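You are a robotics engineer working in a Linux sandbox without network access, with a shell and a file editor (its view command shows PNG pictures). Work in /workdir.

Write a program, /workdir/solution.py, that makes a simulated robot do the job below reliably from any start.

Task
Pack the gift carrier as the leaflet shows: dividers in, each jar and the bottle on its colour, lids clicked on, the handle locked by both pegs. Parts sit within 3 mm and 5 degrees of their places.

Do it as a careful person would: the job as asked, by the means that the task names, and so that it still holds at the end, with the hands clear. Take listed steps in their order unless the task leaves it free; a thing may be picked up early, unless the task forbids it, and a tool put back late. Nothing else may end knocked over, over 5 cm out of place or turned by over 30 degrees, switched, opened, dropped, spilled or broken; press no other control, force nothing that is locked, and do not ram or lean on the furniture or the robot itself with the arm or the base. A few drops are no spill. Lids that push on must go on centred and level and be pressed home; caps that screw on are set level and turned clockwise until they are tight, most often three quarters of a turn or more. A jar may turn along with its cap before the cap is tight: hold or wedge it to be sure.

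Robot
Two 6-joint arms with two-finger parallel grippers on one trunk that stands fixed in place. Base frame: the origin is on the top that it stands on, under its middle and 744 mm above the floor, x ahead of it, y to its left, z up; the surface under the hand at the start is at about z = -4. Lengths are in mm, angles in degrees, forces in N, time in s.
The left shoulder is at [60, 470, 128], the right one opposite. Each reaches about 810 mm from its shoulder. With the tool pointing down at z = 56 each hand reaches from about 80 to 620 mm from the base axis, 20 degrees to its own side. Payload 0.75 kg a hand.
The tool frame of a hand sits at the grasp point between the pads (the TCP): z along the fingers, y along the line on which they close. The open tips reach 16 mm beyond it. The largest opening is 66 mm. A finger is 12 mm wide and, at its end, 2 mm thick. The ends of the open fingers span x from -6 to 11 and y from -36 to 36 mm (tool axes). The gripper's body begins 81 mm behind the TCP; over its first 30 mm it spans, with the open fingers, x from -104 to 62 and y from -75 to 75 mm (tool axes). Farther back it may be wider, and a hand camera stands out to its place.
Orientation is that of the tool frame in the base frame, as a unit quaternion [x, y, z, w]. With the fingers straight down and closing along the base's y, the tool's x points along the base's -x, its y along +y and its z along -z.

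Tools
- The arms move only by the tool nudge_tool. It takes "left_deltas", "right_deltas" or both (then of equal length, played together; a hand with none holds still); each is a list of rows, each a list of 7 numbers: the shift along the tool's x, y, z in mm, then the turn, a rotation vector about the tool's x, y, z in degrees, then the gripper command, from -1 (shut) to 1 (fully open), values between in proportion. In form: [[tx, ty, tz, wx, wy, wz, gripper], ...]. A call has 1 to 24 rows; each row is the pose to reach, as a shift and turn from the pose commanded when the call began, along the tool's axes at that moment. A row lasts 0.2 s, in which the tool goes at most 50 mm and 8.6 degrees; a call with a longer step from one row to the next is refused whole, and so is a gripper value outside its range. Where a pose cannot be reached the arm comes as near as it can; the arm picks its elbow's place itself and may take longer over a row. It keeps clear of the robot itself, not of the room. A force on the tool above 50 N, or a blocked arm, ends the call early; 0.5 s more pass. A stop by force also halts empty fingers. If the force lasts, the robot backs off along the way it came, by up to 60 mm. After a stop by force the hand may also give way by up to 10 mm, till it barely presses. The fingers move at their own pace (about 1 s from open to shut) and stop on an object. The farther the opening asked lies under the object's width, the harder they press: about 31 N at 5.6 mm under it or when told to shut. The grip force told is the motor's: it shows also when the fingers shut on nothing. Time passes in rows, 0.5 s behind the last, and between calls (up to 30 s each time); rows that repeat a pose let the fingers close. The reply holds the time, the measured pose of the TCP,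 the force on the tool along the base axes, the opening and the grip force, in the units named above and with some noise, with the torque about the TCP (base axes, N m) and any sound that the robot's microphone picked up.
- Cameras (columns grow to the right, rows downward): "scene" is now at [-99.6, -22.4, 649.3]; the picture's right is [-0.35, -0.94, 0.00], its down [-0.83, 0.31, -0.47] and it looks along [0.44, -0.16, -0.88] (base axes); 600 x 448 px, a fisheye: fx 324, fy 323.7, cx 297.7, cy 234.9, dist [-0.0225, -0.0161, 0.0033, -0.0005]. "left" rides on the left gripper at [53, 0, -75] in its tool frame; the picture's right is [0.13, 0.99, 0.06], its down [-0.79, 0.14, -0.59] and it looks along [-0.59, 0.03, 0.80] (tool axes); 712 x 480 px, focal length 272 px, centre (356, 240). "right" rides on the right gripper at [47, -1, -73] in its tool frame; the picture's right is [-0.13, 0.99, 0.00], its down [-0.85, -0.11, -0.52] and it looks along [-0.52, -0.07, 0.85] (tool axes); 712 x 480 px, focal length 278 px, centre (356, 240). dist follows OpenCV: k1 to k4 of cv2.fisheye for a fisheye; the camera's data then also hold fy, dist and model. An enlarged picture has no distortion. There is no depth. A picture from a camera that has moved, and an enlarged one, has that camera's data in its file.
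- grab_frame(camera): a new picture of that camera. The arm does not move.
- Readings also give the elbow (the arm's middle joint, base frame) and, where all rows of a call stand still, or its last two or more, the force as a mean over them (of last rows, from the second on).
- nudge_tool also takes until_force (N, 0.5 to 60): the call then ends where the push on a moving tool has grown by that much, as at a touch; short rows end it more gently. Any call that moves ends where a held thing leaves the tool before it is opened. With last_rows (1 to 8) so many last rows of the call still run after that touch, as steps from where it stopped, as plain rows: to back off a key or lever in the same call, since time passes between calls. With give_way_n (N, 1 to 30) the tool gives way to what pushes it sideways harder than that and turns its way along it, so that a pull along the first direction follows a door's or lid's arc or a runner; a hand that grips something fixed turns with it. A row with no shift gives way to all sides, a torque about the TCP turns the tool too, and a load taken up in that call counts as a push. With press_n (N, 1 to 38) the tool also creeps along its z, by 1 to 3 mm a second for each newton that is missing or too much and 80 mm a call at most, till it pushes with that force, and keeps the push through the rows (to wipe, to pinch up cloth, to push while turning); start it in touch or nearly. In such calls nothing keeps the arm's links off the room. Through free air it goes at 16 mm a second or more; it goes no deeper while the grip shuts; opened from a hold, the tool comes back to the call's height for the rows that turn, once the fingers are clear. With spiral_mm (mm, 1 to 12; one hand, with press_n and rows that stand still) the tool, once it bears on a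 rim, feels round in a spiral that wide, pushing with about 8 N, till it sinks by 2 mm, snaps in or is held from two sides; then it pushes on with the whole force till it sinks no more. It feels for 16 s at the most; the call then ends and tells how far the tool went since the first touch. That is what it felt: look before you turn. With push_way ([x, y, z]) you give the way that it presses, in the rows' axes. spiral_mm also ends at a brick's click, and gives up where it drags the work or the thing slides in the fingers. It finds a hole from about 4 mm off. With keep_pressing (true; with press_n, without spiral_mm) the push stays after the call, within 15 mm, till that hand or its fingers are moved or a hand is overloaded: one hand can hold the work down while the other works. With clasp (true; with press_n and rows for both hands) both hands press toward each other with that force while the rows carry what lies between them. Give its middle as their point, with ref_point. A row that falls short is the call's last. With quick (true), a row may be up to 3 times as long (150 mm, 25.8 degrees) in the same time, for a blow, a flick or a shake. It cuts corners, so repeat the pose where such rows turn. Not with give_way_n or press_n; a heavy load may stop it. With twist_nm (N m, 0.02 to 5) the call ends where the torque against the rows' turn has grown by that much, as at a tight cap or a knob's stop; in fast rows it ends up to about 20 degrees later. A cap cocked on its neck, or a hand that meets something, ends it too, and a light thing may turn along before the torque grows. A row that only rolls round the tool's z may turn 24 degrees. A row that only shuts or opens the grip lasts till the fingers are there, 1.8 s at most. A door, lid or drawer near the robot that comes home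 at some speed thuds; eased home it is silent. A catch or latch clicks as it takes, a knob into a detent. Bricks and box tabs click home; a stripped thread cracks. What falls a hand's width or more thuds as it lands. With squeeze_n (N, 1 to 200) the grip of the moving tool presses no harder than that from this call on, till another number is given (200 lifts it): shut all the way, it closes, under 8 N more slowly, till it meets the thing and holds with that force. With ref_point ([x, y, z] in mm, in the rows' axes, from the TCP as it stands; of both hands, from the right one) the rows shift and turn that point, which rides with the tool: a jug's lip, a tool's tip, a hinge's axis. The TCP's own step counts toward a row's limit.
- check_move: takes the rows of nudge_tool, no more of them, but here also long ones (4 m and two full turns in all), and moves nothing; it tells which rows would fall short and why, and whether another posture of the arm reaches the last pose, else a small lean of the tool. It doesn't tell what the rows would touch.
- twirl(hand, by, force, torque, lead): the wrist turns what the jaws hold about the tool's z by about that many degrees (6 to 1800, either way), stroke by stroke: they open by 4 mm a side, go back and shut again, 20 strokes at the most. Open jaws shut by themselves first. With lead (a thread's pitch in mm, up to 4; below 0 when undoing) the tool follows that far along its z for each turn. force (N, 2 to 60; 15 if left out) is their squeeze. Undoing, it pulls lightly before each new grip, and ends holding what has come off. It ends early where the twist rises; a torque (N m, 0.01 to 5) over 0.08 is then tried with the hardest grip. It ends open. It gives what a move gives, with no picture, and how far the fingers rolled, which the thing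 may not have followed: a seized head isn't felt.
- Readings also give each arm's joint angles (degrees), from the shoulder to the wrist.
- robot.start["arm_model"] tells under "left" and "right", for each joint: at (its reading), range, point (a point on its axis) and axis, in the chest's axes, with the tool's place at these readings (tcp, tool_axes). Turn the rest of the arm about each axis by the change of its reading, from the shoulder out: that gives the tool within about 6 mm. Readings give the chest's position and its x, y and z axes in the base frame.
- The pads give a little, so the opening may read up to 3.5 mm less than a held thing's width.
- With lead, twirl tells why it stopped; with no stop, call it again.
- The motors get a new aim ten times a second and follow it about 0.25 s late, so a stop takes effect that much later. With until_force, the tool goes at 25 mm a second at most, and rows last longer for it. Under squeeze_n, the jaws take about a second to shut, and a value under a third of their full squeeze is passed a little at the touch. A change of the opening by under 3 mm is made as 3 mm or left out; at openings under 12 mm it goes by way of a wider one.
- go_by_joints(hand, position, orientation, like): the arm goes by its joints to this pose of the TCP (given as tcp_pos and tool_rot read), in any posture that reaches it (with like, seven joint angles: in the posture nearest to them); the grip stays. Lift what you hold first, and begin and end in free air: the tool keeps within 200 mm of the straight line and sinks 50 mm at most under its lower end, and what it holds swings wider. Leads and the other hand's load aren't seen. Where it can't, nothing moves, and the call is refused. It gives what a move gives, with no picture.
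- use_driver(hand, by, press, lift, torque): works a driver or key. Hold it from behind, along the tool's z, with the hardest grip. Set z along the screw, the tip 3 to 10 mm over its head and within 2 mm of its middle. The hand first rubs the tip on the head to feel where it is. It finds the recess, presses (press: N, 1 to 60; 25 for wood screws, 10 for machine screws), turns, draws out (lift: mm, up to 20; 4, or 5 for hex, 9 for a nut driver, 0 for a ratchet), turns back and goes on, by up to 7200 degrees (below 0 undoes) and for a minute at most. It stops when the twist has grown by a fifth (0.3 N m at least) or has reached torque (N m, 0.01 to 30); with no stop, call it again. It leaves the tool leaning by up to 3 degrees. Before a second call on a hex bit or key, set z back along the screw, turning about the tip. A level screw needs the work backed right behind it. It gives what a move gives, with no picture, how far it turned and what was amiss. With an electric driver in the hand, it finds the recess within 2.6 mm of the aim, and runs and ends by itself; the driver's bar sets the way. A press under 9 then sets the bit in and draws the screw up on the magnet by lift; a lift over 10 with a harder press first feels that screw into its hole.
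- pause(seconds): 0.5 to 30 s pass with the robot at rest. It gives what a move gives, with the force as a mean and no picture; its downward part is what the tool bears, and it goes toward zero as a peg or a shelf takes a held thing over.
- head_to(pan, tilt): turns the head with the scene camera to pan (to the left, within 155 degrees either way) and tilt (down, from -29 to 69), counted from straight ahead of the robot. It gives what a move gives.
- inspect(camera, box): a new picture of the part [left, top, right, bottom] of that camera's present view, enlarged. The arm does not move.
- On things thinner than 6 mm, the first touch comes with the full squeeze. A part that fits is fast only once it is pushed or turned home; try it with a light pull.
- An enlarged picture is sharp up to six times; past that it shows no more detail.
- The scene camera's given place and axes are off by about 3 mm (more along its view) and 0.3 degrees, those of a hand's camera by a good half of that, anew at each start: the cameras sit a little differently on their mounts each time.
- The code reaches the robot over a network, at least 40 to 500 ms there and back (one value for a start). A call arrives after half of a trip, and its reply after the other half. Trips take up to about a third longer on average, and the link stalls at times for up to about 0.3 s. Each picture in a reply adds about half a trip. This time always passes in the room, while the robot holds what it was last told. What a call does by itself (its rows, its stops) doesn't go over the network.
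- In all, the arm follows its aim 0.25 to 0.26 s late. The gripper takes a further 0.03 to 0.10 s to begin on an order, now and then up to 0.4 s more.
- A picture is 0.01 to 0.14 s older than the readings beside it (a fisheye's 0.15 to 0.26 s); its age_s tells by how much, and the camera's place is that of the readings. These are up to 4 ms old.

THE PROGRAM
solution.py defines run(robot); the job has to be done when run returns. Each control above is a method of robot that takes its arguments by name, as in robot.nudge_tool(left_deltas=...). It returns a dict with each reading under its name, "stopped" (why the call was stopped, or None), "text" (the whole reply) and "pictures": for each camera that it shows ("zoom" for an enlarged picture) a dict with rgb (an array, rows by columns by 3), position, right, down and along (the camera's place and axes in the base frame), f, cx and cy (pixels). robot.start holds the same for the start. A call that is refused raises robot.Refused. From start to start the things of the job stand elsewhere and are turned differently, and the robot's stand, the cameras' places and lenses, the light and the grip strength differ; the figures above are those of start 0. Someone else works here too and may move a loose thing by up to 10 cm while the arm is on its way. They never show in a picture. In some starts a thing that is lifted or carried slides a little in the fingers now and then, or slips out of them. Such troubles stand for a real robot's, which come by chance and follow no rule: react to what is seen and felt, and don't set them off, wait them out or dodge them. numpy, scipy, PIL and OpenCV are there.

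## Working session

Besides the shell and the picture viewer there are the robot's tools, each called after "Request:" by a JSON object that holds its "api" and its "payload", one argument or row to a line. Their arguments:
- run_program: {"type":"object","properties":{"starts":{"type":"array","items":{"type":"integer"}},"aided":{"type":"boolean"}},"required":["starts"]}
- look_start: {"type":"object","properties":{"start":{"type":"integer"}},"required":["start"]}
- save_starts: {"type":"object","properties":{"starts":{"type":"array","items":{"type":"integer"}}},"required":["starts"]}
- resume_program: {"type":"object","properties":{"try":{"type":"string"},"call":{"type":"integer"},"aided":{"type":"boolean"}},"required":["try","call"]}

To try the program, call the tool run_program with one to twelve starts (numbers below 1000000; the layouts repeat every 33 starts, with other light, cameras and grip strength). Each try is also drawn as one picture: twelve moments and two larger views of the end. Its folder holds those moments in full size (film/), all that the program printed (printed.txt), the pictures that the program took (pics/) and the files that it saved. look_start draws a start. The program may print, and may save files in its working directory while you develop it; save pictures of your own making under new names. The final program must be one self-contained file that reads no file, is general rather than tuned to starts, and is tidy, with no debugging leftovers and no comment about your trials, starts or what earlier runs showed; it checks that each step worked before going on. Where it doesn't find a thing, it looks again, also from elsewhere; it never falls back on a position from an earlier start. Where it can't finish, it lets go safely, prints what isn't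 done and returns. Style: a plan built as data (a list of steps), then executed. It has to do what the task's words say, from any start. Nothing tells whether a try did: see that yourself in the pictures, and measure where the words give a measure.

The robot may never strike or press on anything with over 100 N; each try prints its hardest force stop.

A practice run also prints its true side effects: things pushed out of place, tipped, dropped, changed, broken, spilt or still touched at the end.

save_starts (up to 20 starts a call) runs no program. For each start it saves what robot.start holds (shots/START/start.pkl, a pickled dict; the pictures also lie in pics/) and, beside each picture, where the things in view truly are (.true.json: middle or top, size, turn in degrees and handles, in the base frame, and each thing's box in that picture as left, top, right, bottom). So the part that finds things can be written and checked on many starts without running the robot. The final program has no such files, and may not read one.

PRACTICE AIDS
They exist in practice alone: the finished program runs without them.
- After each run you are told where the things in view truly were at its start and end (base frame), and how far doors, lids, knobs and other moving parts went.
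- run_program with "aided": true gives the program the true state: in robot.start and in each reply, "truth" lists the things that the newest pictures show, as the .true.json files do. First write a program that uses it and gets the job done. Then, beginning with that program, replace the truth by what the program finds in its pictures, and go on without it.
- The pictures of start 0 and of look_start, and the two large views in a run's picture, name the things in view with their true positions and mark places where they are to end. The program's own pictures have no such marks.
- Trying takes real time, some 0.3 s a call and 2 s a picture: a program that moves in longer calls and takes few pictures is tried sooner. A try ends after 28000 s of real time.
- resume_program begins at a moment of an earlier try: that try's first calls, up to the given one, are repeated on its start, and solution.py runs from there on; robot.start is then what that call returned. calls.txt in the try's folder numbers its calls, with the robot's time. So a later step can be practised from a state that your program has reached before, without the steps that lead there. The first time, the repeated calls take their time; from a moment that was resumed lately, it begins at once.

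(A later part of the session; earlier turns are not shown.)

```bash
cd /workdir && cat src/b_shapes.py
```

```text
# ---------------------------------------------------------------- shapes of the parts

SQUARE = ((-1, -1), (1, -1), (1, 1), (-1, 1))


class Shape:
    """Edges to look for, and boxes and drums that hide what is behind them.

    A loop that runs anticlockwise has polarity +1 if it is brighter inside."""

    def __init__(self, step=4.0):
        self.step = step
        self.points, self.tangents = np.zeros((0, 3)), np.zeros((0, 3))
        self.polarity = np.zeros(0)
        self.boxes = np.zeros((0, 2, 3))
        self.drums = np.zeros((0, 3))
        self.flanks = np.zeros((0, 3))
        self.glass = np.zeros((0, 3))
        self.paint = np.zeros((0, 3))

    def add(self, points, tangents, polarity):
        self.points = np.vstack([self.points, points])
        self.tangents = np.vstack([self.tangents, np.broadcast_to(tangents, points.shape)])
        self.polarity = np.append(self.polarity, np.full(len(points), polarity))

    def line(self, a, b, polarity=0, step=None):
        a, b = np.array(a, float), np.array(b, float)
        n = max(2, round(norm(b - a) / (step or self.step)))
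        t = (np.arange(n) + 1) / (n + 1)
        self.add(a + t[:, None] * (b - a), unit(b - a), polarity)

    def loop(self, corners, polarity=0, step=None):
        for a, b in zip(corners, [*corners[1:], corners[0]]):
            self.line(a, b, polarity, step)

    def rectangle(self, x0, x1, y0, y1, z, polarity=0, step=None):
        self.loop([(x0, y0, z), (x1, y0, z), (x1, y1, z), (x0, y1, z)], polarity, step)

    def circle(self, radius, z, polarity=0, centre=(0, 0), n=32):
        a = (np.arange(n) + 0.5) * 2 * np.pi / n
        out = np.stack([np.cos(a), np.sin(a), 0 * a], 1)
        self.add(radius * out + [*centre, z], np.cross(EZ, out), polarity)

    def prism(self, outline, half):
        """The edges of an outline in x and z that is drawn out along y."""
        for y in (-half, half):
            self.loop([(x, y, z) for x, z in outline])
        for x, z in outline:
            self.line((x, -half, z), (x, half, z), step=2)

    def hole(self, x, z, half, polarity=0):
        self.loop([(x, half * a, z + half * b) for a, b in SQUARE], polarity, 2.5)

    def box(self, x0, x1, y0, y1, z0, z1):
        corners = np.sort([[x0, y0, z0], [x1, y1, z1]], axis=0)
        self.boxes = np.concatenate([self.boxes, corners[None]])

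    def drum(self, radius, z0, z1, flanks=True):
        self.drums = np.vstack([self.drums, [radius, z0, z1]])
        if flanks:
            self.flanks = np.vstack([self.flanks, [radius, z0, z1]])

    def scaled(self, k):
        other = Shape()
        other.tangents, other.polarity = self.tangents, self.polarity
        for name in ("points", "boxes", "drums", "flanks", "glass", "paint"):
            setattr(other, name, getattr(self, name) * k)
        return other

    def edges(self, eye):
        """Points, tangents and polarities, with the drums' outlines as seen from eye."""
        points, tangents, polarity = [self.points], [self.tangents], [self.polarity]
        far, bearing = np.hypot(eye[0], eye[1]), np.arctan2(eye[1], eye[0])
        for radius, z0, z1 in self.flanks:
            if far > 1.15 * radius:
                z = np.linspace(z0, z1, max(4, int((z1 - z0) / 4)) + 2)[1:-1]
                for side in (-1, 1):
                    a = bearing + side * np.arccos(radius / far)
                    points.append(np.stack([0 * z + radius * np.cos(a), 0 * z + radius * np.sin(a), z], 1))
                    tangents.append(np.tile(EZ, (len(z), 1)))
                    polarity.append(0 * z)
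        return np.vstack(points), np.vstack(tangents), np.concatenate(polarity)

    def hides(self, eye, points, grow):
        """Which of the points lie behind this shape, made larger by grow."""
        d = points - eye + 1e-9
        hidden = np.zeros(len(points), bool)
        if len(self.boxes):
            a = (self.boxes[:, 0] - grow - eye)[:, :, None] / d.T
            b = (self.boxes[:, 1] + grow - eye)[:, :, None] / d.T
            enter, leave = np.minimum(a, b).max(1), np.maximum(a, b).min(1)
            hidden |= ((enter < leave) & (enter < 1) & (leave > 0)).any(0)
        for radius, z0, z1 in self.drums:
            a, b = (z0 - grow - eye[2]) / d[:, 2], (z1 + grow - eye[2]) / d[:, 2]
            dd = (d[:, :2] ** 2).sum(1)
            mid = -(d[:, :2] @ eye[:2]) / dd
            half = np.sqrt(np.maximum(mid ** 2 - (eye[:2] @ eye[:2] - (radius + grow) ** 2) / dd, 0))
            enter = np.maximum(np.minimum(a, b), mid - half)
            leave = np.minimum(np.maximum(a, b), mid + half)
            hidden |= (enter < leave) & (enter < 1) & (leave > 0)
        return hidden

    def distance(self, points):
        """How far the points are from this shape; below zero inside it."""
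        nearest, at = np.full(len(points), np.inf), np.ascontiguousarray(points.T)
        gaps = [np.maximum(low - at, at - high) for low, high in self.boxes[..., None]]
        gaps += [np.array([norm(at[:2], axis=0) - r, np.maximum(z0 - at[2], at[2] - z1)])
                 for r, z0, z1 in (*self.drums, *self.glass)]
        for gap in gaps:
            nearest = np.minimum(nearest, norm(np.maximum(gap, 0), axis=0) + np.minimum(gap.max(0), 0))
        return nearest

    def blocks(self):
        """The corners of the convex pieces."""
        return [patch(*box.T) for box in self.boxes] + [band(r, zs) for r, *zs in (*self.drums, *self.glass)]

    def bounds(self):
        ends = np.vstack([*self.boxes, *([(-r, -r, z0), (r, r, z1)] for r, z0, z1 in (*self.drums, *self.glass))])
        return np.array([ends.min(0), ends.max(0)])

    def laid(self, R, height=0.0):
        """The pose in which it has this attitude, its middle over the origin and its lowest point at a height."""
        middle = R @ self.bounds().mean(0)
        return pose(R, (-middle[0], -middle[1], height - (np.vstack(self.blocks()) @ R[2]).min()))

    @functools.lru_cache(200)
    def corners(self):
        return np.array(list(itertools.product(*self.bounds().T)))


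RIM, FLOOR, SOCKET_END, PEG_HOLE, LID_SEAT = 44.0, 10.0, 119.0, 28.6, 51.5
CARD_SLOPE = np.tan(30 * RAD)
CELLS = [(x, y) for y in (-30, 30) for x in (-60, 0, 60)]


def patch(xs, ys, zs):
    return np.array(list(itertools.product(xs, ys, zs)), float)


def band(radius, zs):
    return np.array([rz(a) @ (radius, 0, z) for a in range(0, 360, 10) for z in zs])


def mirrored(half):
    return half + [(-x, z) for x, z in half[::-1]]


def carrier_shape():
    s, groove = Shape(5), 4.75
    half = [(96, -65), (96, -20), (SOCKET_END, -20), (SOCKET_END, 20), (96, 20), (96, 65)]
    outer = half + [(-x, -y) for x, y in half]
    s.loop([(x, y, RIM) for x, y in outer], 1)
    s.rectangle(-96, 96, -65, 65, 0, step=10)
    for x, y in outer:
        if (abs(x), abs(y)) != (96, 20):
            s.line((x, y, 3), (x, y, RIM), step=8)
    half = [(86, -56), (86, -groove), (91, -groove), (91, groove), (86, groove), (86, 56)]
    for x in (30, -30):
        half += [(x + groove, 56), (x + groove, 61), (x - groove, 61), (x - groove, 56)]
    s.loop([(x, y, RIM) for x, y in half] + [(-x, -y, RIM) for x, y in half], -1)
    s.box(-96, 96, -65, 65, 0, FLOOR)
    for cell in CELLS:
        s.circle(18.8, FLOOR + 0.35, centre=cell, n=20)
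    for k in (-1, 1):
        s.rectangle(*sorted((105 * k, 112.6 * k)), -12.8, 12.8, RIM, -1, 3)
        s.hole(SOCKET_END * k, PEG_HOLE, 4, -k)
        s.box(96 * k, SOCKET_END * k, -20, 20, 0, RIM)
        s.box(91 * k, 96 * k, -65, 65, 0, RIM)
        s.box(-96, 96, 61 * k, 65 * k, 0, RIM)
        for x0, x1 in ((-96, -30 - groove), (groove - 30, 30 - groove), (30 + groove, 96)):
            s.box(x0, x1, 56 * k, 65 * k, 0, RIM)
        for m in (-1, 1):
            s.box(86 * k, 96 * k, groove * m, 65 * m, 0, RIM)
    s.paint = patch((-60, 0, 60), (-60, 60), [RIM])
    return s


def long_divider_shape():
    s = Shape(6)
    s.prism(mirrored([(90.45, 0), (90.45, 33.9), (34.8, 33.9), (34.8, 16.6), (25.2, 16.6), (25.2, 33.9)]), 3.9)
    s.box(-90.45, 90.45, -3.9, 3.9, 0, 16.6)
    for x0, x1 in ((-90.45, -34.8), (-25.2, 25.2), (34.8, 90.45)):
        s.box(x0, x1, -3.9, 3.9, 0, 33.9)
    s.paint = patch((-80, -60, -45, -15, 0, 15, 45, 60, 80), (-3.9, 3.9), [30])
    return s


def short_divider_shape():
    s = Shape(5)
    s.prism(mirrored([(4.8, 17.3), (4.8, 0), (60.45, 0), (60.45, 33.9)]), 3.9)
    s.box(-60.45, 60.45, -3.9, 3.9, 17.3, 33.9)
    for k in (-1, 1):
        s.box(4.8 * k, 60.45 * k, -3.9, 3.9, 0, 33.9)
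    s.paint = patch(range(-50, 60, 10), (-3.9, 3.9), [30])
    return s


def rack_shape():
    s = Shape(6)
    for y0, y1 in ((-57.2, -45), (-35, -5), (5, 35), (45, 57.2)):
        s.rectangle(-30, 30, y0, y1, 17.5)
        s.box(-30, 30, y0, y1, 0, 17.5)
    s.rectangle(-30, 30, -57.2, 57.2, 0, step=12)
    s.paint = patch((-20, 0, 20), (-51, -20, 20, 51), [17.5])
    return s


def jar_shape():
    s = Shape()
    for radius, z, n in ((22, 1.1, 16), (22.4, 17.2, 48), (22.4, 43.9, 48), (20.6, 46.9, 20), (18.6, 61.5, 20)):
        s.circle(radius, z, n=n)
    s.drum(22.4, 17.2, 43.9)
    for radius, z0, z1 in ((22, 0.5, 18), (20.6, 41, 46.9), (16, 44, 56)):
        s.drum(radius, z0, z1, flanks=False)
    s.glass = np.array([(22, 0, 48), (18.5, 0, 62)])
    s.paint = band(22.5, (20, 25, 36, 39, 42))
    return s


def bottle_shape():
    s = Shape()
    for radius, z, n in ((22, 1.1, 16), (22.4, 17.2, 48), (22.4, 43.6, 48), (21.6, 57.4, 24),
                         (11.85, 77.1, 28), (11.85, 93.3, 28)):
        s.circle(radius, z, n=n)
    s.drum(22.4, 17.2, 43.6)
    s.drum(11.85, 77.1, 93.3)
    for radius, z0, z1 in ((22, 0.5, 18), (21.6, 40, 57.4), (16, 56, 68), (8, 67, 79)):
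        s.drum(radius, z0, z1, flanks=False)
    s.paint = band(22.5, (20, 25, 36, 39, 42))
    return s


def with_lid(s, height):
    for radius, z, n in ((21.2, 15.5, 48), (22.3, 13.3, 24), (22.3, 0.1, 32)):
        s.circle(radius, height + z, n=n)
    s.drum(22.3, height + 0.1, height + 13.3)
    s.drum(21.2, height + 0.1, height + 15.5, flanks=False)
    return s


def lid_shape():
    s = with_lid(Shape(), 0)
    s.paint = np.vstack([band(8, (0, 15.5)), band(17, (0, 15.5))])
    return s


def handle_shape():
    s = Shape(8)
    s.prism(mirrored([(111.5, 112.6), (111.5, 125.4)]), 11.4)
    s.box(-111.5, 111.5, -11.4, 11.4, 112.6, 125.4)
    for k in (-1, 1):
        s.prism([(106 * k, 112), (106 * k, 0), (111.9 * k, 0), (111.9 * k, 112)], 11.9)
        s.box(106 * k, 111.9 * k, -11.9, 11.9, 0, 113.5)
        for x in (106, 111.9):
            s.hole(x * k, 20.5, 4.2)
    s.paint = patch(range(-100, 110, 20), (-11.4, 11.4), [120])
    return s


def peg_shape():
    s = Shape(2.5)
    s.prism([(-19.5, 0.4), (-2.5, 0.4), (-2.5, 15.6), (-19.5, 15.6)], 7.6)
    for a, b in SQUARE:
        s.line((-2.5, 3.55 * a, 8 + 3.55 * b), (15.6, 3.55 * a, 8 + 3.55 * b))
        s.line((15.6, 3.55 * a, 8 + 3.55 * b), (18.9, 1.9 * a, 8 + 1.9 * b))
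    s.hole(18.9, 8, 1.9)
    s.box(-19.5, -2.5, -7.6, 7.6, 0.4, 15.6)
    s.box(-3, 15.6, -3.55, 3.55, 4.45, 11.55)
    s.box(15, 18.9, -1.9, 1.9, 6.1, 9.9)
    s.paint = patch((-15, -11, -7), (-4, 0, 4), (0.4, 15.6))
    return s


def leaflet_shape():
    """A tent card; only the foot of its face is looked for."""
    s = Shape(6)
    s.line((120 * CARD_SLOPE, 210, 120), (0, 210, 0), 1, 4)
    s.line((0, 210, 0), (0, -210, 0), 1)
    s.line((0, -210, 0), (120 * CARD_SLOPE, -210, 120), 1, 4)
    for z in range(0, 260, 20):
        s.box(z * CARD_SLOPE + 1, 300 - z * CARD_SLOPE, -210, 210, z, z + 20)
    s.paint = patch([4], range(-200, 210, 20), [21])
    return s


def stand_shape():
    """The parts of the robot that stay where they are: the arms' feet and the camera's mast."""
    s = Shape()
    for k in (-1, 1):
        for x, y in ((90, 40), (66, 66), (40, 90)):
            s.box(60 - x, 60 + x, 470 * k - y, 470 * k + y, -10, 20)
        s.box(10, 110, 420 * k, 520 * k, -10, 430)
        s.box(-135, 125, 415 * k, 525 * k, -10, 90)
        s.box(20, 100, 402 * k, 538 * k, -10, 90)
    s.drum(56, -10, 25, flanks=False)
    for z in range(0, 500, 50):
        s.box(-60 - 0.4 * z, 38 - 0.3 * z, -36, 36, z, z + 50)
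    return s


SHAPES = {"carrier": carrier_shape(), "long divider": long_divider_shape(), "short divider": short_divider_shape(),
          "rack": rack_shape(), "jar": jar_shape(), "bottle": bottle_shape(), "lid": lid_shape(),
          "closed jar": with_lid(jar_shape(), LID_SEAT), "handle": handle_shape(), "peg": peg_shape(),
          "leaflet": leaflet_shape(), "stand": stand_shape()}
```

View /workdir/runs/042_start81/film.png

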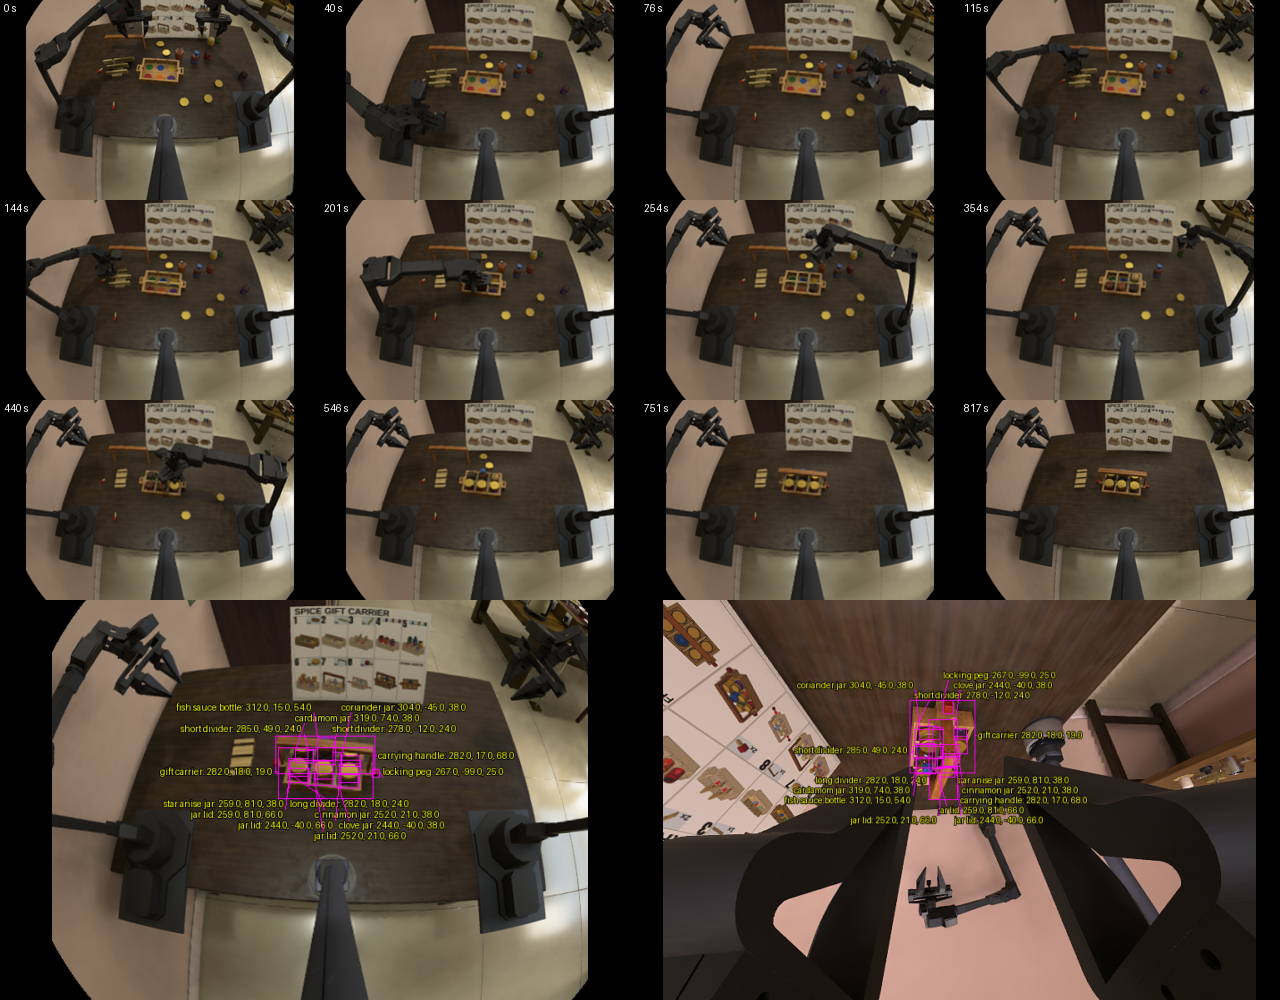

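```bash
cd /workdir && cat src/f_scene.py
```

```text
# ---------------------------------------------------------------- what is on the table

# For each kind: how many there are, the turn after which it looks the same, the steps in which turns are
# tried, its attitude when it has toppled, and its hue, leeway in hue and least chroma.
Kind = namedtuple("Kind", "number period step toppled hue leeway chroma")
KINDS = {
    "handle": Kind(1, 180, 2.5, rx(90), 32, 25, 0.4),
    "long divider": Kind(1, 180, 3, rx(90), 43, 25, 0.25),
    "short divider": Kind(2, 180, 4, rx(90), 43, 25, 0.25),
    "bottle": Kind(1, 15, 7.5, rx(90), -143, 35, 0.3),
    "jar": Kind(5, 15, 7.5, rx(90), 0, 180, 0.2),
    "lid": Kind(5, 15, 15, rx(90), 58, 30, 0.3),
    "peg": Kind(2, 360, 15, ry(-90), -2, 24, 0.2),
}
UPRIGHT = np.eye(3)
SURE = 0.55
PARKED_DOUBT = spread(1, 1, 1, 0.3, 0.3, 0.2)


class Scene:
    """The things on the table, and the cameras that tell where they are."""

    def __init__(self, robot, arms):
        self.robot, self.arms = robot, arms
        self.level, self.scale, self.white = 0.0, 1.0, np.zeros(3)
        self.things = [Thing("stand", SHAPES["stand"], np.eye(4))]
        self.carrier, self.lost, self.shaken, self.rng = None, {}, False, np.random.default_rng(0)
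        robot.head_to(pan=0, tilt=64)
        self.fisheye = robot.grab_frame(camera="scene")["pictures"]["scene"]
        self.head = Frame(shift(*self.fisheye["position"]))

    def new(self, kind, T):
        return Thing(kind, SHAPES[kind].scaled(self.scale), T)

    def all(self, *kinds):
        return [thing for thing in self.things if thing.kind in kinds]

    def loose(self, *kinds):
        return [thing for thing in self.all(*(kinds or KINDS)) if thing.parent is None]

    def group(self, frame):
        """A thing and all that rides on it."""
        return [thing for thing in self.things if frame in thing.chain()]

    def forget(self, thing):
        """Take a thing, with all that rides on it, as lost near its last known pose."""
        thing.attach(None)
        self.lost[thing] = self.group(thing)
        self.things = [other for other in self.things if other not in self.lost[thing]]

    def solids(self):
        """The things, and any hand that stays where it is because it holds one."""
        return self.things + [arm.hand for arm in self.arms if arm.held]

    def other(self, arm):
        return self.arms[arm is self.arms[0]]

    def lacking(self):
        riders = [thing for group in self.lost.values() for thing in group if thing.parent]
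        kinds = [thing.kind for thing in self.things + riders]
        return [kind for kind, spec in KINDS.items() if kinds.count(kind) < spec.number]

    def zoom(self, points, arm=None):
        """An enlarged picture of these points, from the scene camera or from an arm's."""
        if arm:
            name, lens, mount, told = arm.side, arm.lens, arm.camera, forward(arm.side, arm.q) @ arm.told_mount
            c = apply(inv(mount.W), points)
            uv = lens["f"] * c[:, :2] / np.maximum(c[:, 2:], 1)
        else:
            name, lens, mount, told = "scene", self.fisheye, self.head, shift(*self.fisheye["position"])
            c = apply(inv(camera_pose(lens)), points)
            across = np.hypot(c[:, :1], c[:, 1:2]) + 1e-9
            angle = np.arctan2(across, c[:, 2:])
            angle *= np.polyval([*lens["dist"][::-1], 1], angle ** 2)
            uv = angle * c[:, :2] / across * (lens["f"], lens["fy"])
        uv = np.clip(uv + (lens["cx"], lens["cy"]), 5, np.subtract(lens["rgb"].shape[1::-1], 5)).astype(int)
        box = np.append(uv.min(0) - 4, uv.max(0) + 5).tolist()
        picture = self.robot.inspect(camera=name, box=box)["pictures"]["zoom"]
        view = View(picture, Frame(inv(told) @ camera_pose(picture), mount))
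        view.cover([block for each in self.arms for block in each.blocks()[:2 if each is arm else None]], 4)
        return view

    def zoom_on(self, things, margin=0, arm=None):
        corners = np.vstack([apply(thing.W, thing.shape.corners()) for thing in things])
        return self.zoom(np.vstack([corners + (margin * x, margin * y, 0) for x, y in SQUARE]), arm)

    def overview(self):
        return [self.zoom(patch(xs, ys, [0])) for xs in ((-130, 200), (180, 640))
                for ys in ((-560, -170), (-190, 190), (170, 560))]

    def tint(self, views, thing, points):
        """Hue and chroma at some points of a thing."""
        colour = colour_at(views, thing, points, self.things)
        if colour is None:
            return 0.0, -1.0
        r, g, b = colour - self.white
        warm, green = r - (g + b) / 2, 0.866 * (g - b)
        return np.arctan2(green, warm) / RAD, np.hypot(green, warm)

    def alone(self, shape, T, ignore=()):
        """Whether a shape at this pose has nothing but the table to rest on."""
        return self.clearance([T], shape.points, ignore, table=False)[0] > 8

    def resting(self, thing, reach, height):
        """The covariance, along its own axes, of a thing that may have slid on what it rests on."""
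        half = norm(np.ptp(thing.shape.bounds(), axis=0)) / 2
        axes = block_diag(*[thing.W[:3, :3]] * 2)
        turn = 0.1 if len(thing.shape.drums) and abs(thing.W[2, 2]) > 0.9 else 75 * reach / half
        if thing.fallen:
            rocking = 0.7 if self.alone(thing.shape, thing.W, [thing]) else 5
            return axes.T @ spread(reach + 2, reach + 2, *[rocking] * 3, turn) @ axes
        return axes.T @ spread(reach, reach, height, 0.05, 0.05, turn) @ axes

    def refit(self, views, thing, reach=2.0, height=0.3):
        """Fit a thing that rests on something. Gives how well it fits and how much of it is seen."""
        prior = self.resting(thing, reach, height)
        views = [view for view in views if view.shows(view.project(apply(thing.W, thing.shape.points))).any()]
        if not views:
            return 0.0, 0.0
        share = fit(views, [thing], {thing: prior}, self.things)[1][thing][0]
        eye = apply(inv(thing.W), views[0].frame.W[:3, 3])
        facing = (~thing.shape.hides(eye, thing.shape.edges(eye)[0], -0.25)).sum()
        seen = np.vstack([visible_edges(view, thing, self.things)[0] for view in views])
        return share, len(np.unique(seen.round(1), axis=0)) / facing

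    def raise_to_table(self, thing):
        """Lift a thing that seems to reach into the table."""
        W = thing.W
        thing.T = thing.T @ shift(*W[2, :3] * max(thing.shape.laid(W[:3, :3], self.level)[2, 3] - W[2, 3], 0))

    def clashes(self, thing):
        """Whether a thing would stand inside a known one; what a fallen thing rests on may have given way."""
        points = apply(thing.W, np.vstack([thing.shape.bounds().mean(0), thing.shape.points]))
        depths = [-other.shape.distance(apply(inv(other.W), points)) for other in self.things if other.kind != "rack"]
        return any(depth[0] > 2.2 or depth.max() > 2.2 + 5 * thing.fallen for depth in depths)

    def orient_lid(self, views, lid):
        """A lid's outline is much the same both ways round; but its top is plain, and its open side is not."""
        looks = []
        for view in views:
            facing = unit(apply(inv(lid.W), view.frame.W[:3, 3]))[2]
            rings = [band(radius, [15.5 * (facing > 0)]) for radius in np.linspace(5.5, 19.5, 8)]
            rings = apply(lid.W, self.scale * np.array(rings))
            spokes = np.all([in_sight(view, ring, self.things) for ring in rings], axis=0)
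            if spokes.any():
                light = np.log(view.sample(view.project(rings[:, spokes])) + 12).mean(2)
                plain = np.median(abs(np.diff(light, axis=0)).max(0)) < 0.085
                looks.append((abs(facing) * spokes.mean(), plain != (facing > 0)))
        if looks and max(looks)[1]:
            lid.T = lid.T @ pose(rx(180), 15.5 * self.scale * EZ)

    def candidates(self, views, kind, shape, hits, fallen=False):
        """Things of a kind, each with a merit, that the views bear out at these hits (score, pose)."""
        spec, found = KINDS[kind], []
        for score, T in hits:
            thing = Thing(kind, shape, T)
            thing.fallen = fallen
            share, seen = self.refit(views, thing, height=2.0 if "divider" in kind and lean(T) < 30 else 0.5)
            self.raise_to_table(thing)
            thing.hue, chroma = self.tint(views, thing, shape.paint)
            right_hue = abs(wrap(thing.hue - spec.hue)) <= spec.leeway and chroma > 0.15
            gleams = kind == "lid" and lean(T) < 30 and 0 <= chroma < 0.35 and (right_hue or score > 0.6)
            vivid = chroma > spec.chroma * (1 if lean(T) < 30 else 0.7)
            if share > SURE and seen > 0.3 and (gleams or right_hue and vivid):
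                if kind == "lid":
                    self.orient_lid(views, thing)
                found.append((share * min(seen + 0.2, 1) ** 0.3 + 0.5 * score, thing))
        return found

    def admit(self, candidates, least=0.85):
        """Add the best of these things, as far as any of their kind are missing; a lost one takes the find's pose."""
        added = []
        for merit, find in sorted(candidates, key=lambda entry: -entry[0]):
            if merit > least and find.kind in self.lacking() and not self.clashes(find):
                thing = min((other for other in self.lost if other.kind == find.kind), default=find,
                            key=lambda other: abs(wrap(other.hue - find.hue)) + norm(other.T - find.T) / 20)
                thing.T = find.T
                thing.fallen |= lean(find.T) > 30
                self.things += self.lost.pop(thing, [thing])
                added.append(thing)
        return added

    def gone(self, views, things, least):
        """Those of the things that the views ought to show in their places, but do not."""
        missed = []
        for thing in things:
            before = thing.T
            share, seen = self.refit(views, thing)
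            thing.T = before
            if seen > 0.3 and share < least:
                missed.append(thing)
        return missed

    def find_lacking(self, views, toppled=True):
        """Look for missing things that stand on the table, or also for those that lie toppled on it."""
        chart = Chart(views, self.level)
        for thing in self.things:
            chart.erase(thing)
        for kind in self.lacking():
            spec, shape = KINDS[kind], SHAPES[kind].scaled(self.scale)
            rests = turned(spec.period, spec.step, shape.laid(UPRIGHT, 3 if "divider" in kind else 0))
            rests += turned(360, spec.step, shape.laid(spec.toppled)) * toppled
            hits = chart.sweep(shape, rests, 5 * spec.number + 5 * toppled + 8)
            for thing in self.admit(self.candidates(views, kind, shape, hits)):
                chart.erase(thing)

    def landings(self, thing, number=120000):
        """Random poses in which a lost thing touches down on the table or on the known things."""
        relief = np.full(np.ptp(TABLE, axis=0).astype(int), self.level, np.float32)
        blocks = [apply(other.W, block) for other in self.things for block in other.shape.blocks()]
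        for block in sorted(blocks, key=lambda block: block[:, 2].max()):
            hull = cv2.convexHull((block[:, :2] - TABLE[0])[:, ::-1].astype(np.int32))
            cv2.fillConvexPoly(relief, hull, block[:, 2].max())
        rests = np.array([T for R in (UPRIGHT, KINDS[thing.kind].toppled) for T in turned(360, 2, thing.shape.laid(R))])
        odds = self.rng.normal(size=(number, 6)) * self.rng.random((number, 1)) * (80, 80, 0, 0, 0, 0)
        odds[:, 3:5] = self.rng.normal(size=(number, 2)) * self.rng.random((number, 1)) * 30
        middle = apply(thing.T, thing.shape.bounds().mean(0))
        poses = shift(*middle) @ twists(odds) @ self.rng.choice(rests, number)
        lift = np.full(number, -np.inf)
        for point in thing.shape.points[::3]:
            at = poses[:, :3, :3] @ point + poses[:, :3, 3]
            cell = np.clip(at[:, :2] - TABLE[0], 0, np.subtract(relief.shape, 1)).astype(int)
            lift = np.maximum(lift, relief[cell[:, 0], cell[:, 1]] - at[:, 2])
        poses[:, 2, 3] += lift
        return poses

    def readings(self, kind, shape, score, T):
        """The ways in which a hit may be meant: a peg is the same on its four sides, a jar much the same
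        from both ends, and what has nothing to lean on is likely to lie flat."""
        spec, middle = KINDS[kind], shift(*shape.bounds().mean(0))
        rolls = [T @ middle @ pose(rx(roll)) @ inv(middle) for roll in range(0, 360, 90)]
        for T in {"peg": [min(rolls, key=lean)], "jar": rolls[::2]}.get(kind, [T]):
            alone = self.alone(shape, T)
            yield score - 0.3 * alone, T
            if alone:
                ups = [EZ, -EZ, *(rz(a) @ spec.toppled[2] for a in range(0, 360, spec.period))]
                R = Rotation.align_vectors([EZ], [T[:3, :3] @ max(ups, key=T[2, :3].dot)])[0].as_matrix() @ T[:3, :3]
                yield score, shift(*(T @ middle)[:2, 3]) @ shape.laid(R, self.level)

    def find_fallen(self, thing):
        """Look for a lost thing from three sides, with the hands parked; it may lie on others or lean on them."""
        x, y, _ = apply(thing.T, thing.shape.bounds().mean(0))
        half = 90 + norm(np.ptp(thing.shape.bounds(), axis=0)) / 2
        region = patch((x - half, x + half), (y - half, y + half), (self.level, self.level + 70))
        views = [self.zoom(region)]
        for arm in self.arms:
            view = arm.view()
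            if view.shows(view.project(region.mean(0))):
                fit([self.zoom_on([self.carrier], arm=arm)], [self.carrier], {arm.tool: PARKED_DOUBT}, self.things)
                views.append(self.zoom(region, arm))
        shape = SHAPES["closed jar"].scaled(self.scale) if len(self.lost[thing]) > 1 else thing.shape
        hits = [(score, T) for hit in hunt(views, self.things, shape, self.landings(thing), self.rng)
                for score, T in self.readings(thing.kind, shape, *hit) if lean(T) < 150 or thing.kind != "jar"]
        self.admit(self.candidates(views, thing.kind, shape, hits, fallen=True), max(0.85 - 0.04 * thing.sought, 0.77))
        thing.sought = (thing.sought + 1) * (thing in self.lost)

    def update(self, views):
        """Find the loose things anew that have fallen or are no longer in their places."""
        for thing in self.loose():
            if thing.fallen or self.gone(views, [thing], SURE):
                self.forget(thing)
        for thing in list(self.lost):
            if thing.fallen and thing in self.lost:
                self.find_fallen(thing)
        if self.lacking():
            self.find_lacking(views)
        for thing in self.lost:
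            thing.fallen = True

    def follow_carrier(self, views):
        """Find the carrier anew, wherever it may have been put."""
        carrier, before = self.carrier, self.carrier.T
        if self.refit(views, carrier, 5, 0.05)[0] > SURE:
            return
        for _, T in Chart(views, self.level).sweep(carrier.shape, turned(180, 3), 8, step=4):
            carrier.T = pose(rz(heading(before) + wrap(heading(T) - heading(before), 180)), T[:3, 3])
            if self.refit(views, carrier, 4, 0.05)[0] > SURE:
                return
        carrier.T = before
        raise Setback("the carrier is not to be seen")

    def add_best(self, views, things):
        shares = [self.refit(views, thing)[0] for thing in things]
        if max(shares, default=0) < 0.5:
            return None
        self.things.append(things[int(np.argmax(shares))])
        return self.things[-1]

    def find_carrier(self, views):
        """Find the carrier and a first measure of the kit's size."""
        chart = Chart(views, self.level)
        hits = [(*hit, k) for k in (0.92, 0.96, 1.0, 1.04, 1.08)
                for hit in chart.sweep(SHAPES["carrier"].scaled(k), turned(180, 3), 1, step=4)]
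        _, T, self.scale = max(hits, key=lambda hit: hit[0], default=(0, np.eye(4), 1))
        carrier = self.new("carrier", T)
        for reach in (12, 3):
            share = fit(views, [carrier], {carrier: spread(reach, reach, reach, 0, 0, 1)})[1][carrier][0]
        if share < SURE:
            raise Setback("the carrier is not to be seen")
        larger = (chart.eye[2] - self.level) / (chart.eye[2] - carrier.T[2, 3])
        self.scale *= larger
        self.carrier = self.new("carrier", pose(rz(heading(carrier.T)),
                                                chart.eye + larger * (carrier.T[:3, 3] - chart.eye)))
        self.things.append(self.carrier)
        self.find_leaflet(chart)

    def find_leaflet(self, chart):
        """The leaflet is to be kept clear of, and its paper tells what white looks like."""
        card, found = SHAPES["leaflet"], []
        for score, T in chart.sweep(card, turned(70, 1.5, pose(rz(-35))), 150):
            leaflet = Thing("leaflet", card, T)
            fifths = [colour_at(chart.views, leaflet, points) for line in (card.paint, card.paint * (-2, 1, 0))
                      for points in np.array_split(line, 5)]
            if 60 < T[0, 3] - self.carrier.T[0, 3] < 380 and all(colour is not None for colour in fifths):
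                paper, table = np.min(fifths, axis=1).reshape(2, 5).mean(1)
                found.append((score + (paper - table) / 2, leaflet))
        found.sort(key=lambda entry: -entry[0])
        leaflet = self.add_best(chart.views, [leaflet for _, leaflet in found[:10]])
        if leaflet:
            self.size_leaflet(chart.views, leaflet)
            paper = colour_at(chart.views, leaflet, leaflet.shape.paint)
            self.white = self.white if paper is None else paper

    @staticmethod
    def size_leaflet(views, leaflet):
        """Make the leaflet as wide as the stretch between the two edges of its paper."""
        ys, zs = np.arange(-400, 400, 2), range(6, 120, 4)
        face = apply(leaflet.W, [(z * CARD_SLOPE, y, z) for y in ys for z in zs])
        light = np.max([view.sample(view.project(face)).min(1) * view.shows(view.project(face)) for view in views], 0)
        light = ndimage.grey_closing(np.log(light + 12).reshape(len(ys), -1), (5, 1))
        step = np.clip(np.roll(light, -3, axis=0) - np.roll(light, 3, axis=0), -0.5, 0.5).mean(1)
        edges = (step - step[:, None]) * (abs(ys[:, None] - ys - 420) < 45)
        left, right = ys[list(np.unravel_index(edges.argmax(), edges.shape))]
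        leaflet.T = leaflet.T @ shift(y=(left + right) / 2)
        leaflet.shape = leaflet.shape.scaled((left - right) / 420)

    def find_rack(self, views):
        self.add_best(views, [self.new("rack", shift(z=self.level - divider.T[2, 3]) @ divider.T @ shift(y=y))
                              for divider in self.all("long divider", "short divider")
                              for y in np.array([-40, 0, 40]) * self.scale])

    def calibrate(self, looks, views):
        """From looks at the carrier (arm, joints, camera as seen, its covariance): the errors of
        the arms' readings and camera mounts, the table's height and the kit's size."""
        sigma = np.array([5, 5, 8, 1, 0.02] + 2 * [0.7, 0.7, 0.7, 2, 2, 2] + 2 * [2, 2, 2.5, 0.2, 0.2, 0.2]
                         + 2 * [1.5, 1.5, 1.5, 0.25, 0.25, 0.01])

        def parts(u):
            x, errors = u * sigma, {}
            for arm, offsets, mount, foot in zip(self.arms, *x[5:].reshape(3, 2, 6)):
                base = shift(*shoulder(arm.side))
                errors[arm] = offsets, arm.told_mount @ twist(mount), base @ twist(foot) @ inv(base)
            return self.carrier.T @ pose(rz(x[3]), x[:3]), 1 + x[4], errors

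        def misses(u):
            carrier, larger, errors = parts(u)
            rows = [u]
            for arm, q, camera, covariance in looks:
                offsets, mount, footing = errors[arm]
                model = footing @ forward(arm.side, q + offsets) @ mount
                miss = between(carrier @ pose(camera[:3, :3], larger * camera[:3, 3]), model)
                root = np.linalg.cholesky(covariance + spread(0.2, 0.2, 0.2, 0.06, 0.06, 0.06))
                rows.append(np.linalg.solve(root, miss))
            return np.concatenate(rows)

        rough = least_squares(misses, 0 * sigma, method="lm").x
        self.carrier.T, larger, errors = parts(least_squares(misses, rough, loss="soft_l1", f_scale=2.0).x)
        self.scale, self.level = self.scale * larger, self.carrier.T[2, 3]
        self.carrier.shape = SHAPES["carrier"].scaled(self.scale)
        for arm in self.arms:
            arm.offsets, arm.camera.T, arm.footing = errors[arm]
            arm.drop_fix()
        fit(views, [self.carrier], {self.head: spread(4, 4, 5, 0.35, 0.35, 0.35)})
        for leaflet in self.all("leaflet"):
            leaflet.T[2, 3] = self.level
            self.refit(views, leaflet, 5)

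    def clearance(self, poses, points, ignore=(), enough=25.0, table=True):
        """For each pose: how near the points that ride with it come to the table or to a thing."""
        poses = np.asarray(poses)
        world = points @ poses[:, :3, :3].transpose(0, 2, 1) + poses[:, None, :3, 3]
        gap = np.minimum(world[..., 2] - (self.level if table else -np.inf), enough)
        first, last = world.min((0, 1)), world.max((0, 1))
        for thing in self.solids():
            corners = apply(thing.W, thing.shape.corners())
            low, high = corners.min(0) - enough, corners.max(0) + enough
            if (first < high).all() and (last > low).all() and not any(frame in ignore for frame in thing.chain()):
                near = (world[..., 0] > low[0]) & (world[..., 1] > low[1]) & (world < high).all(-1)
                if near.any():
                    gap[near] = np.minimum(gap[near], thing.shape.distance(apply(inv(thing.W), world[near])))
        return gap.min(1)
```

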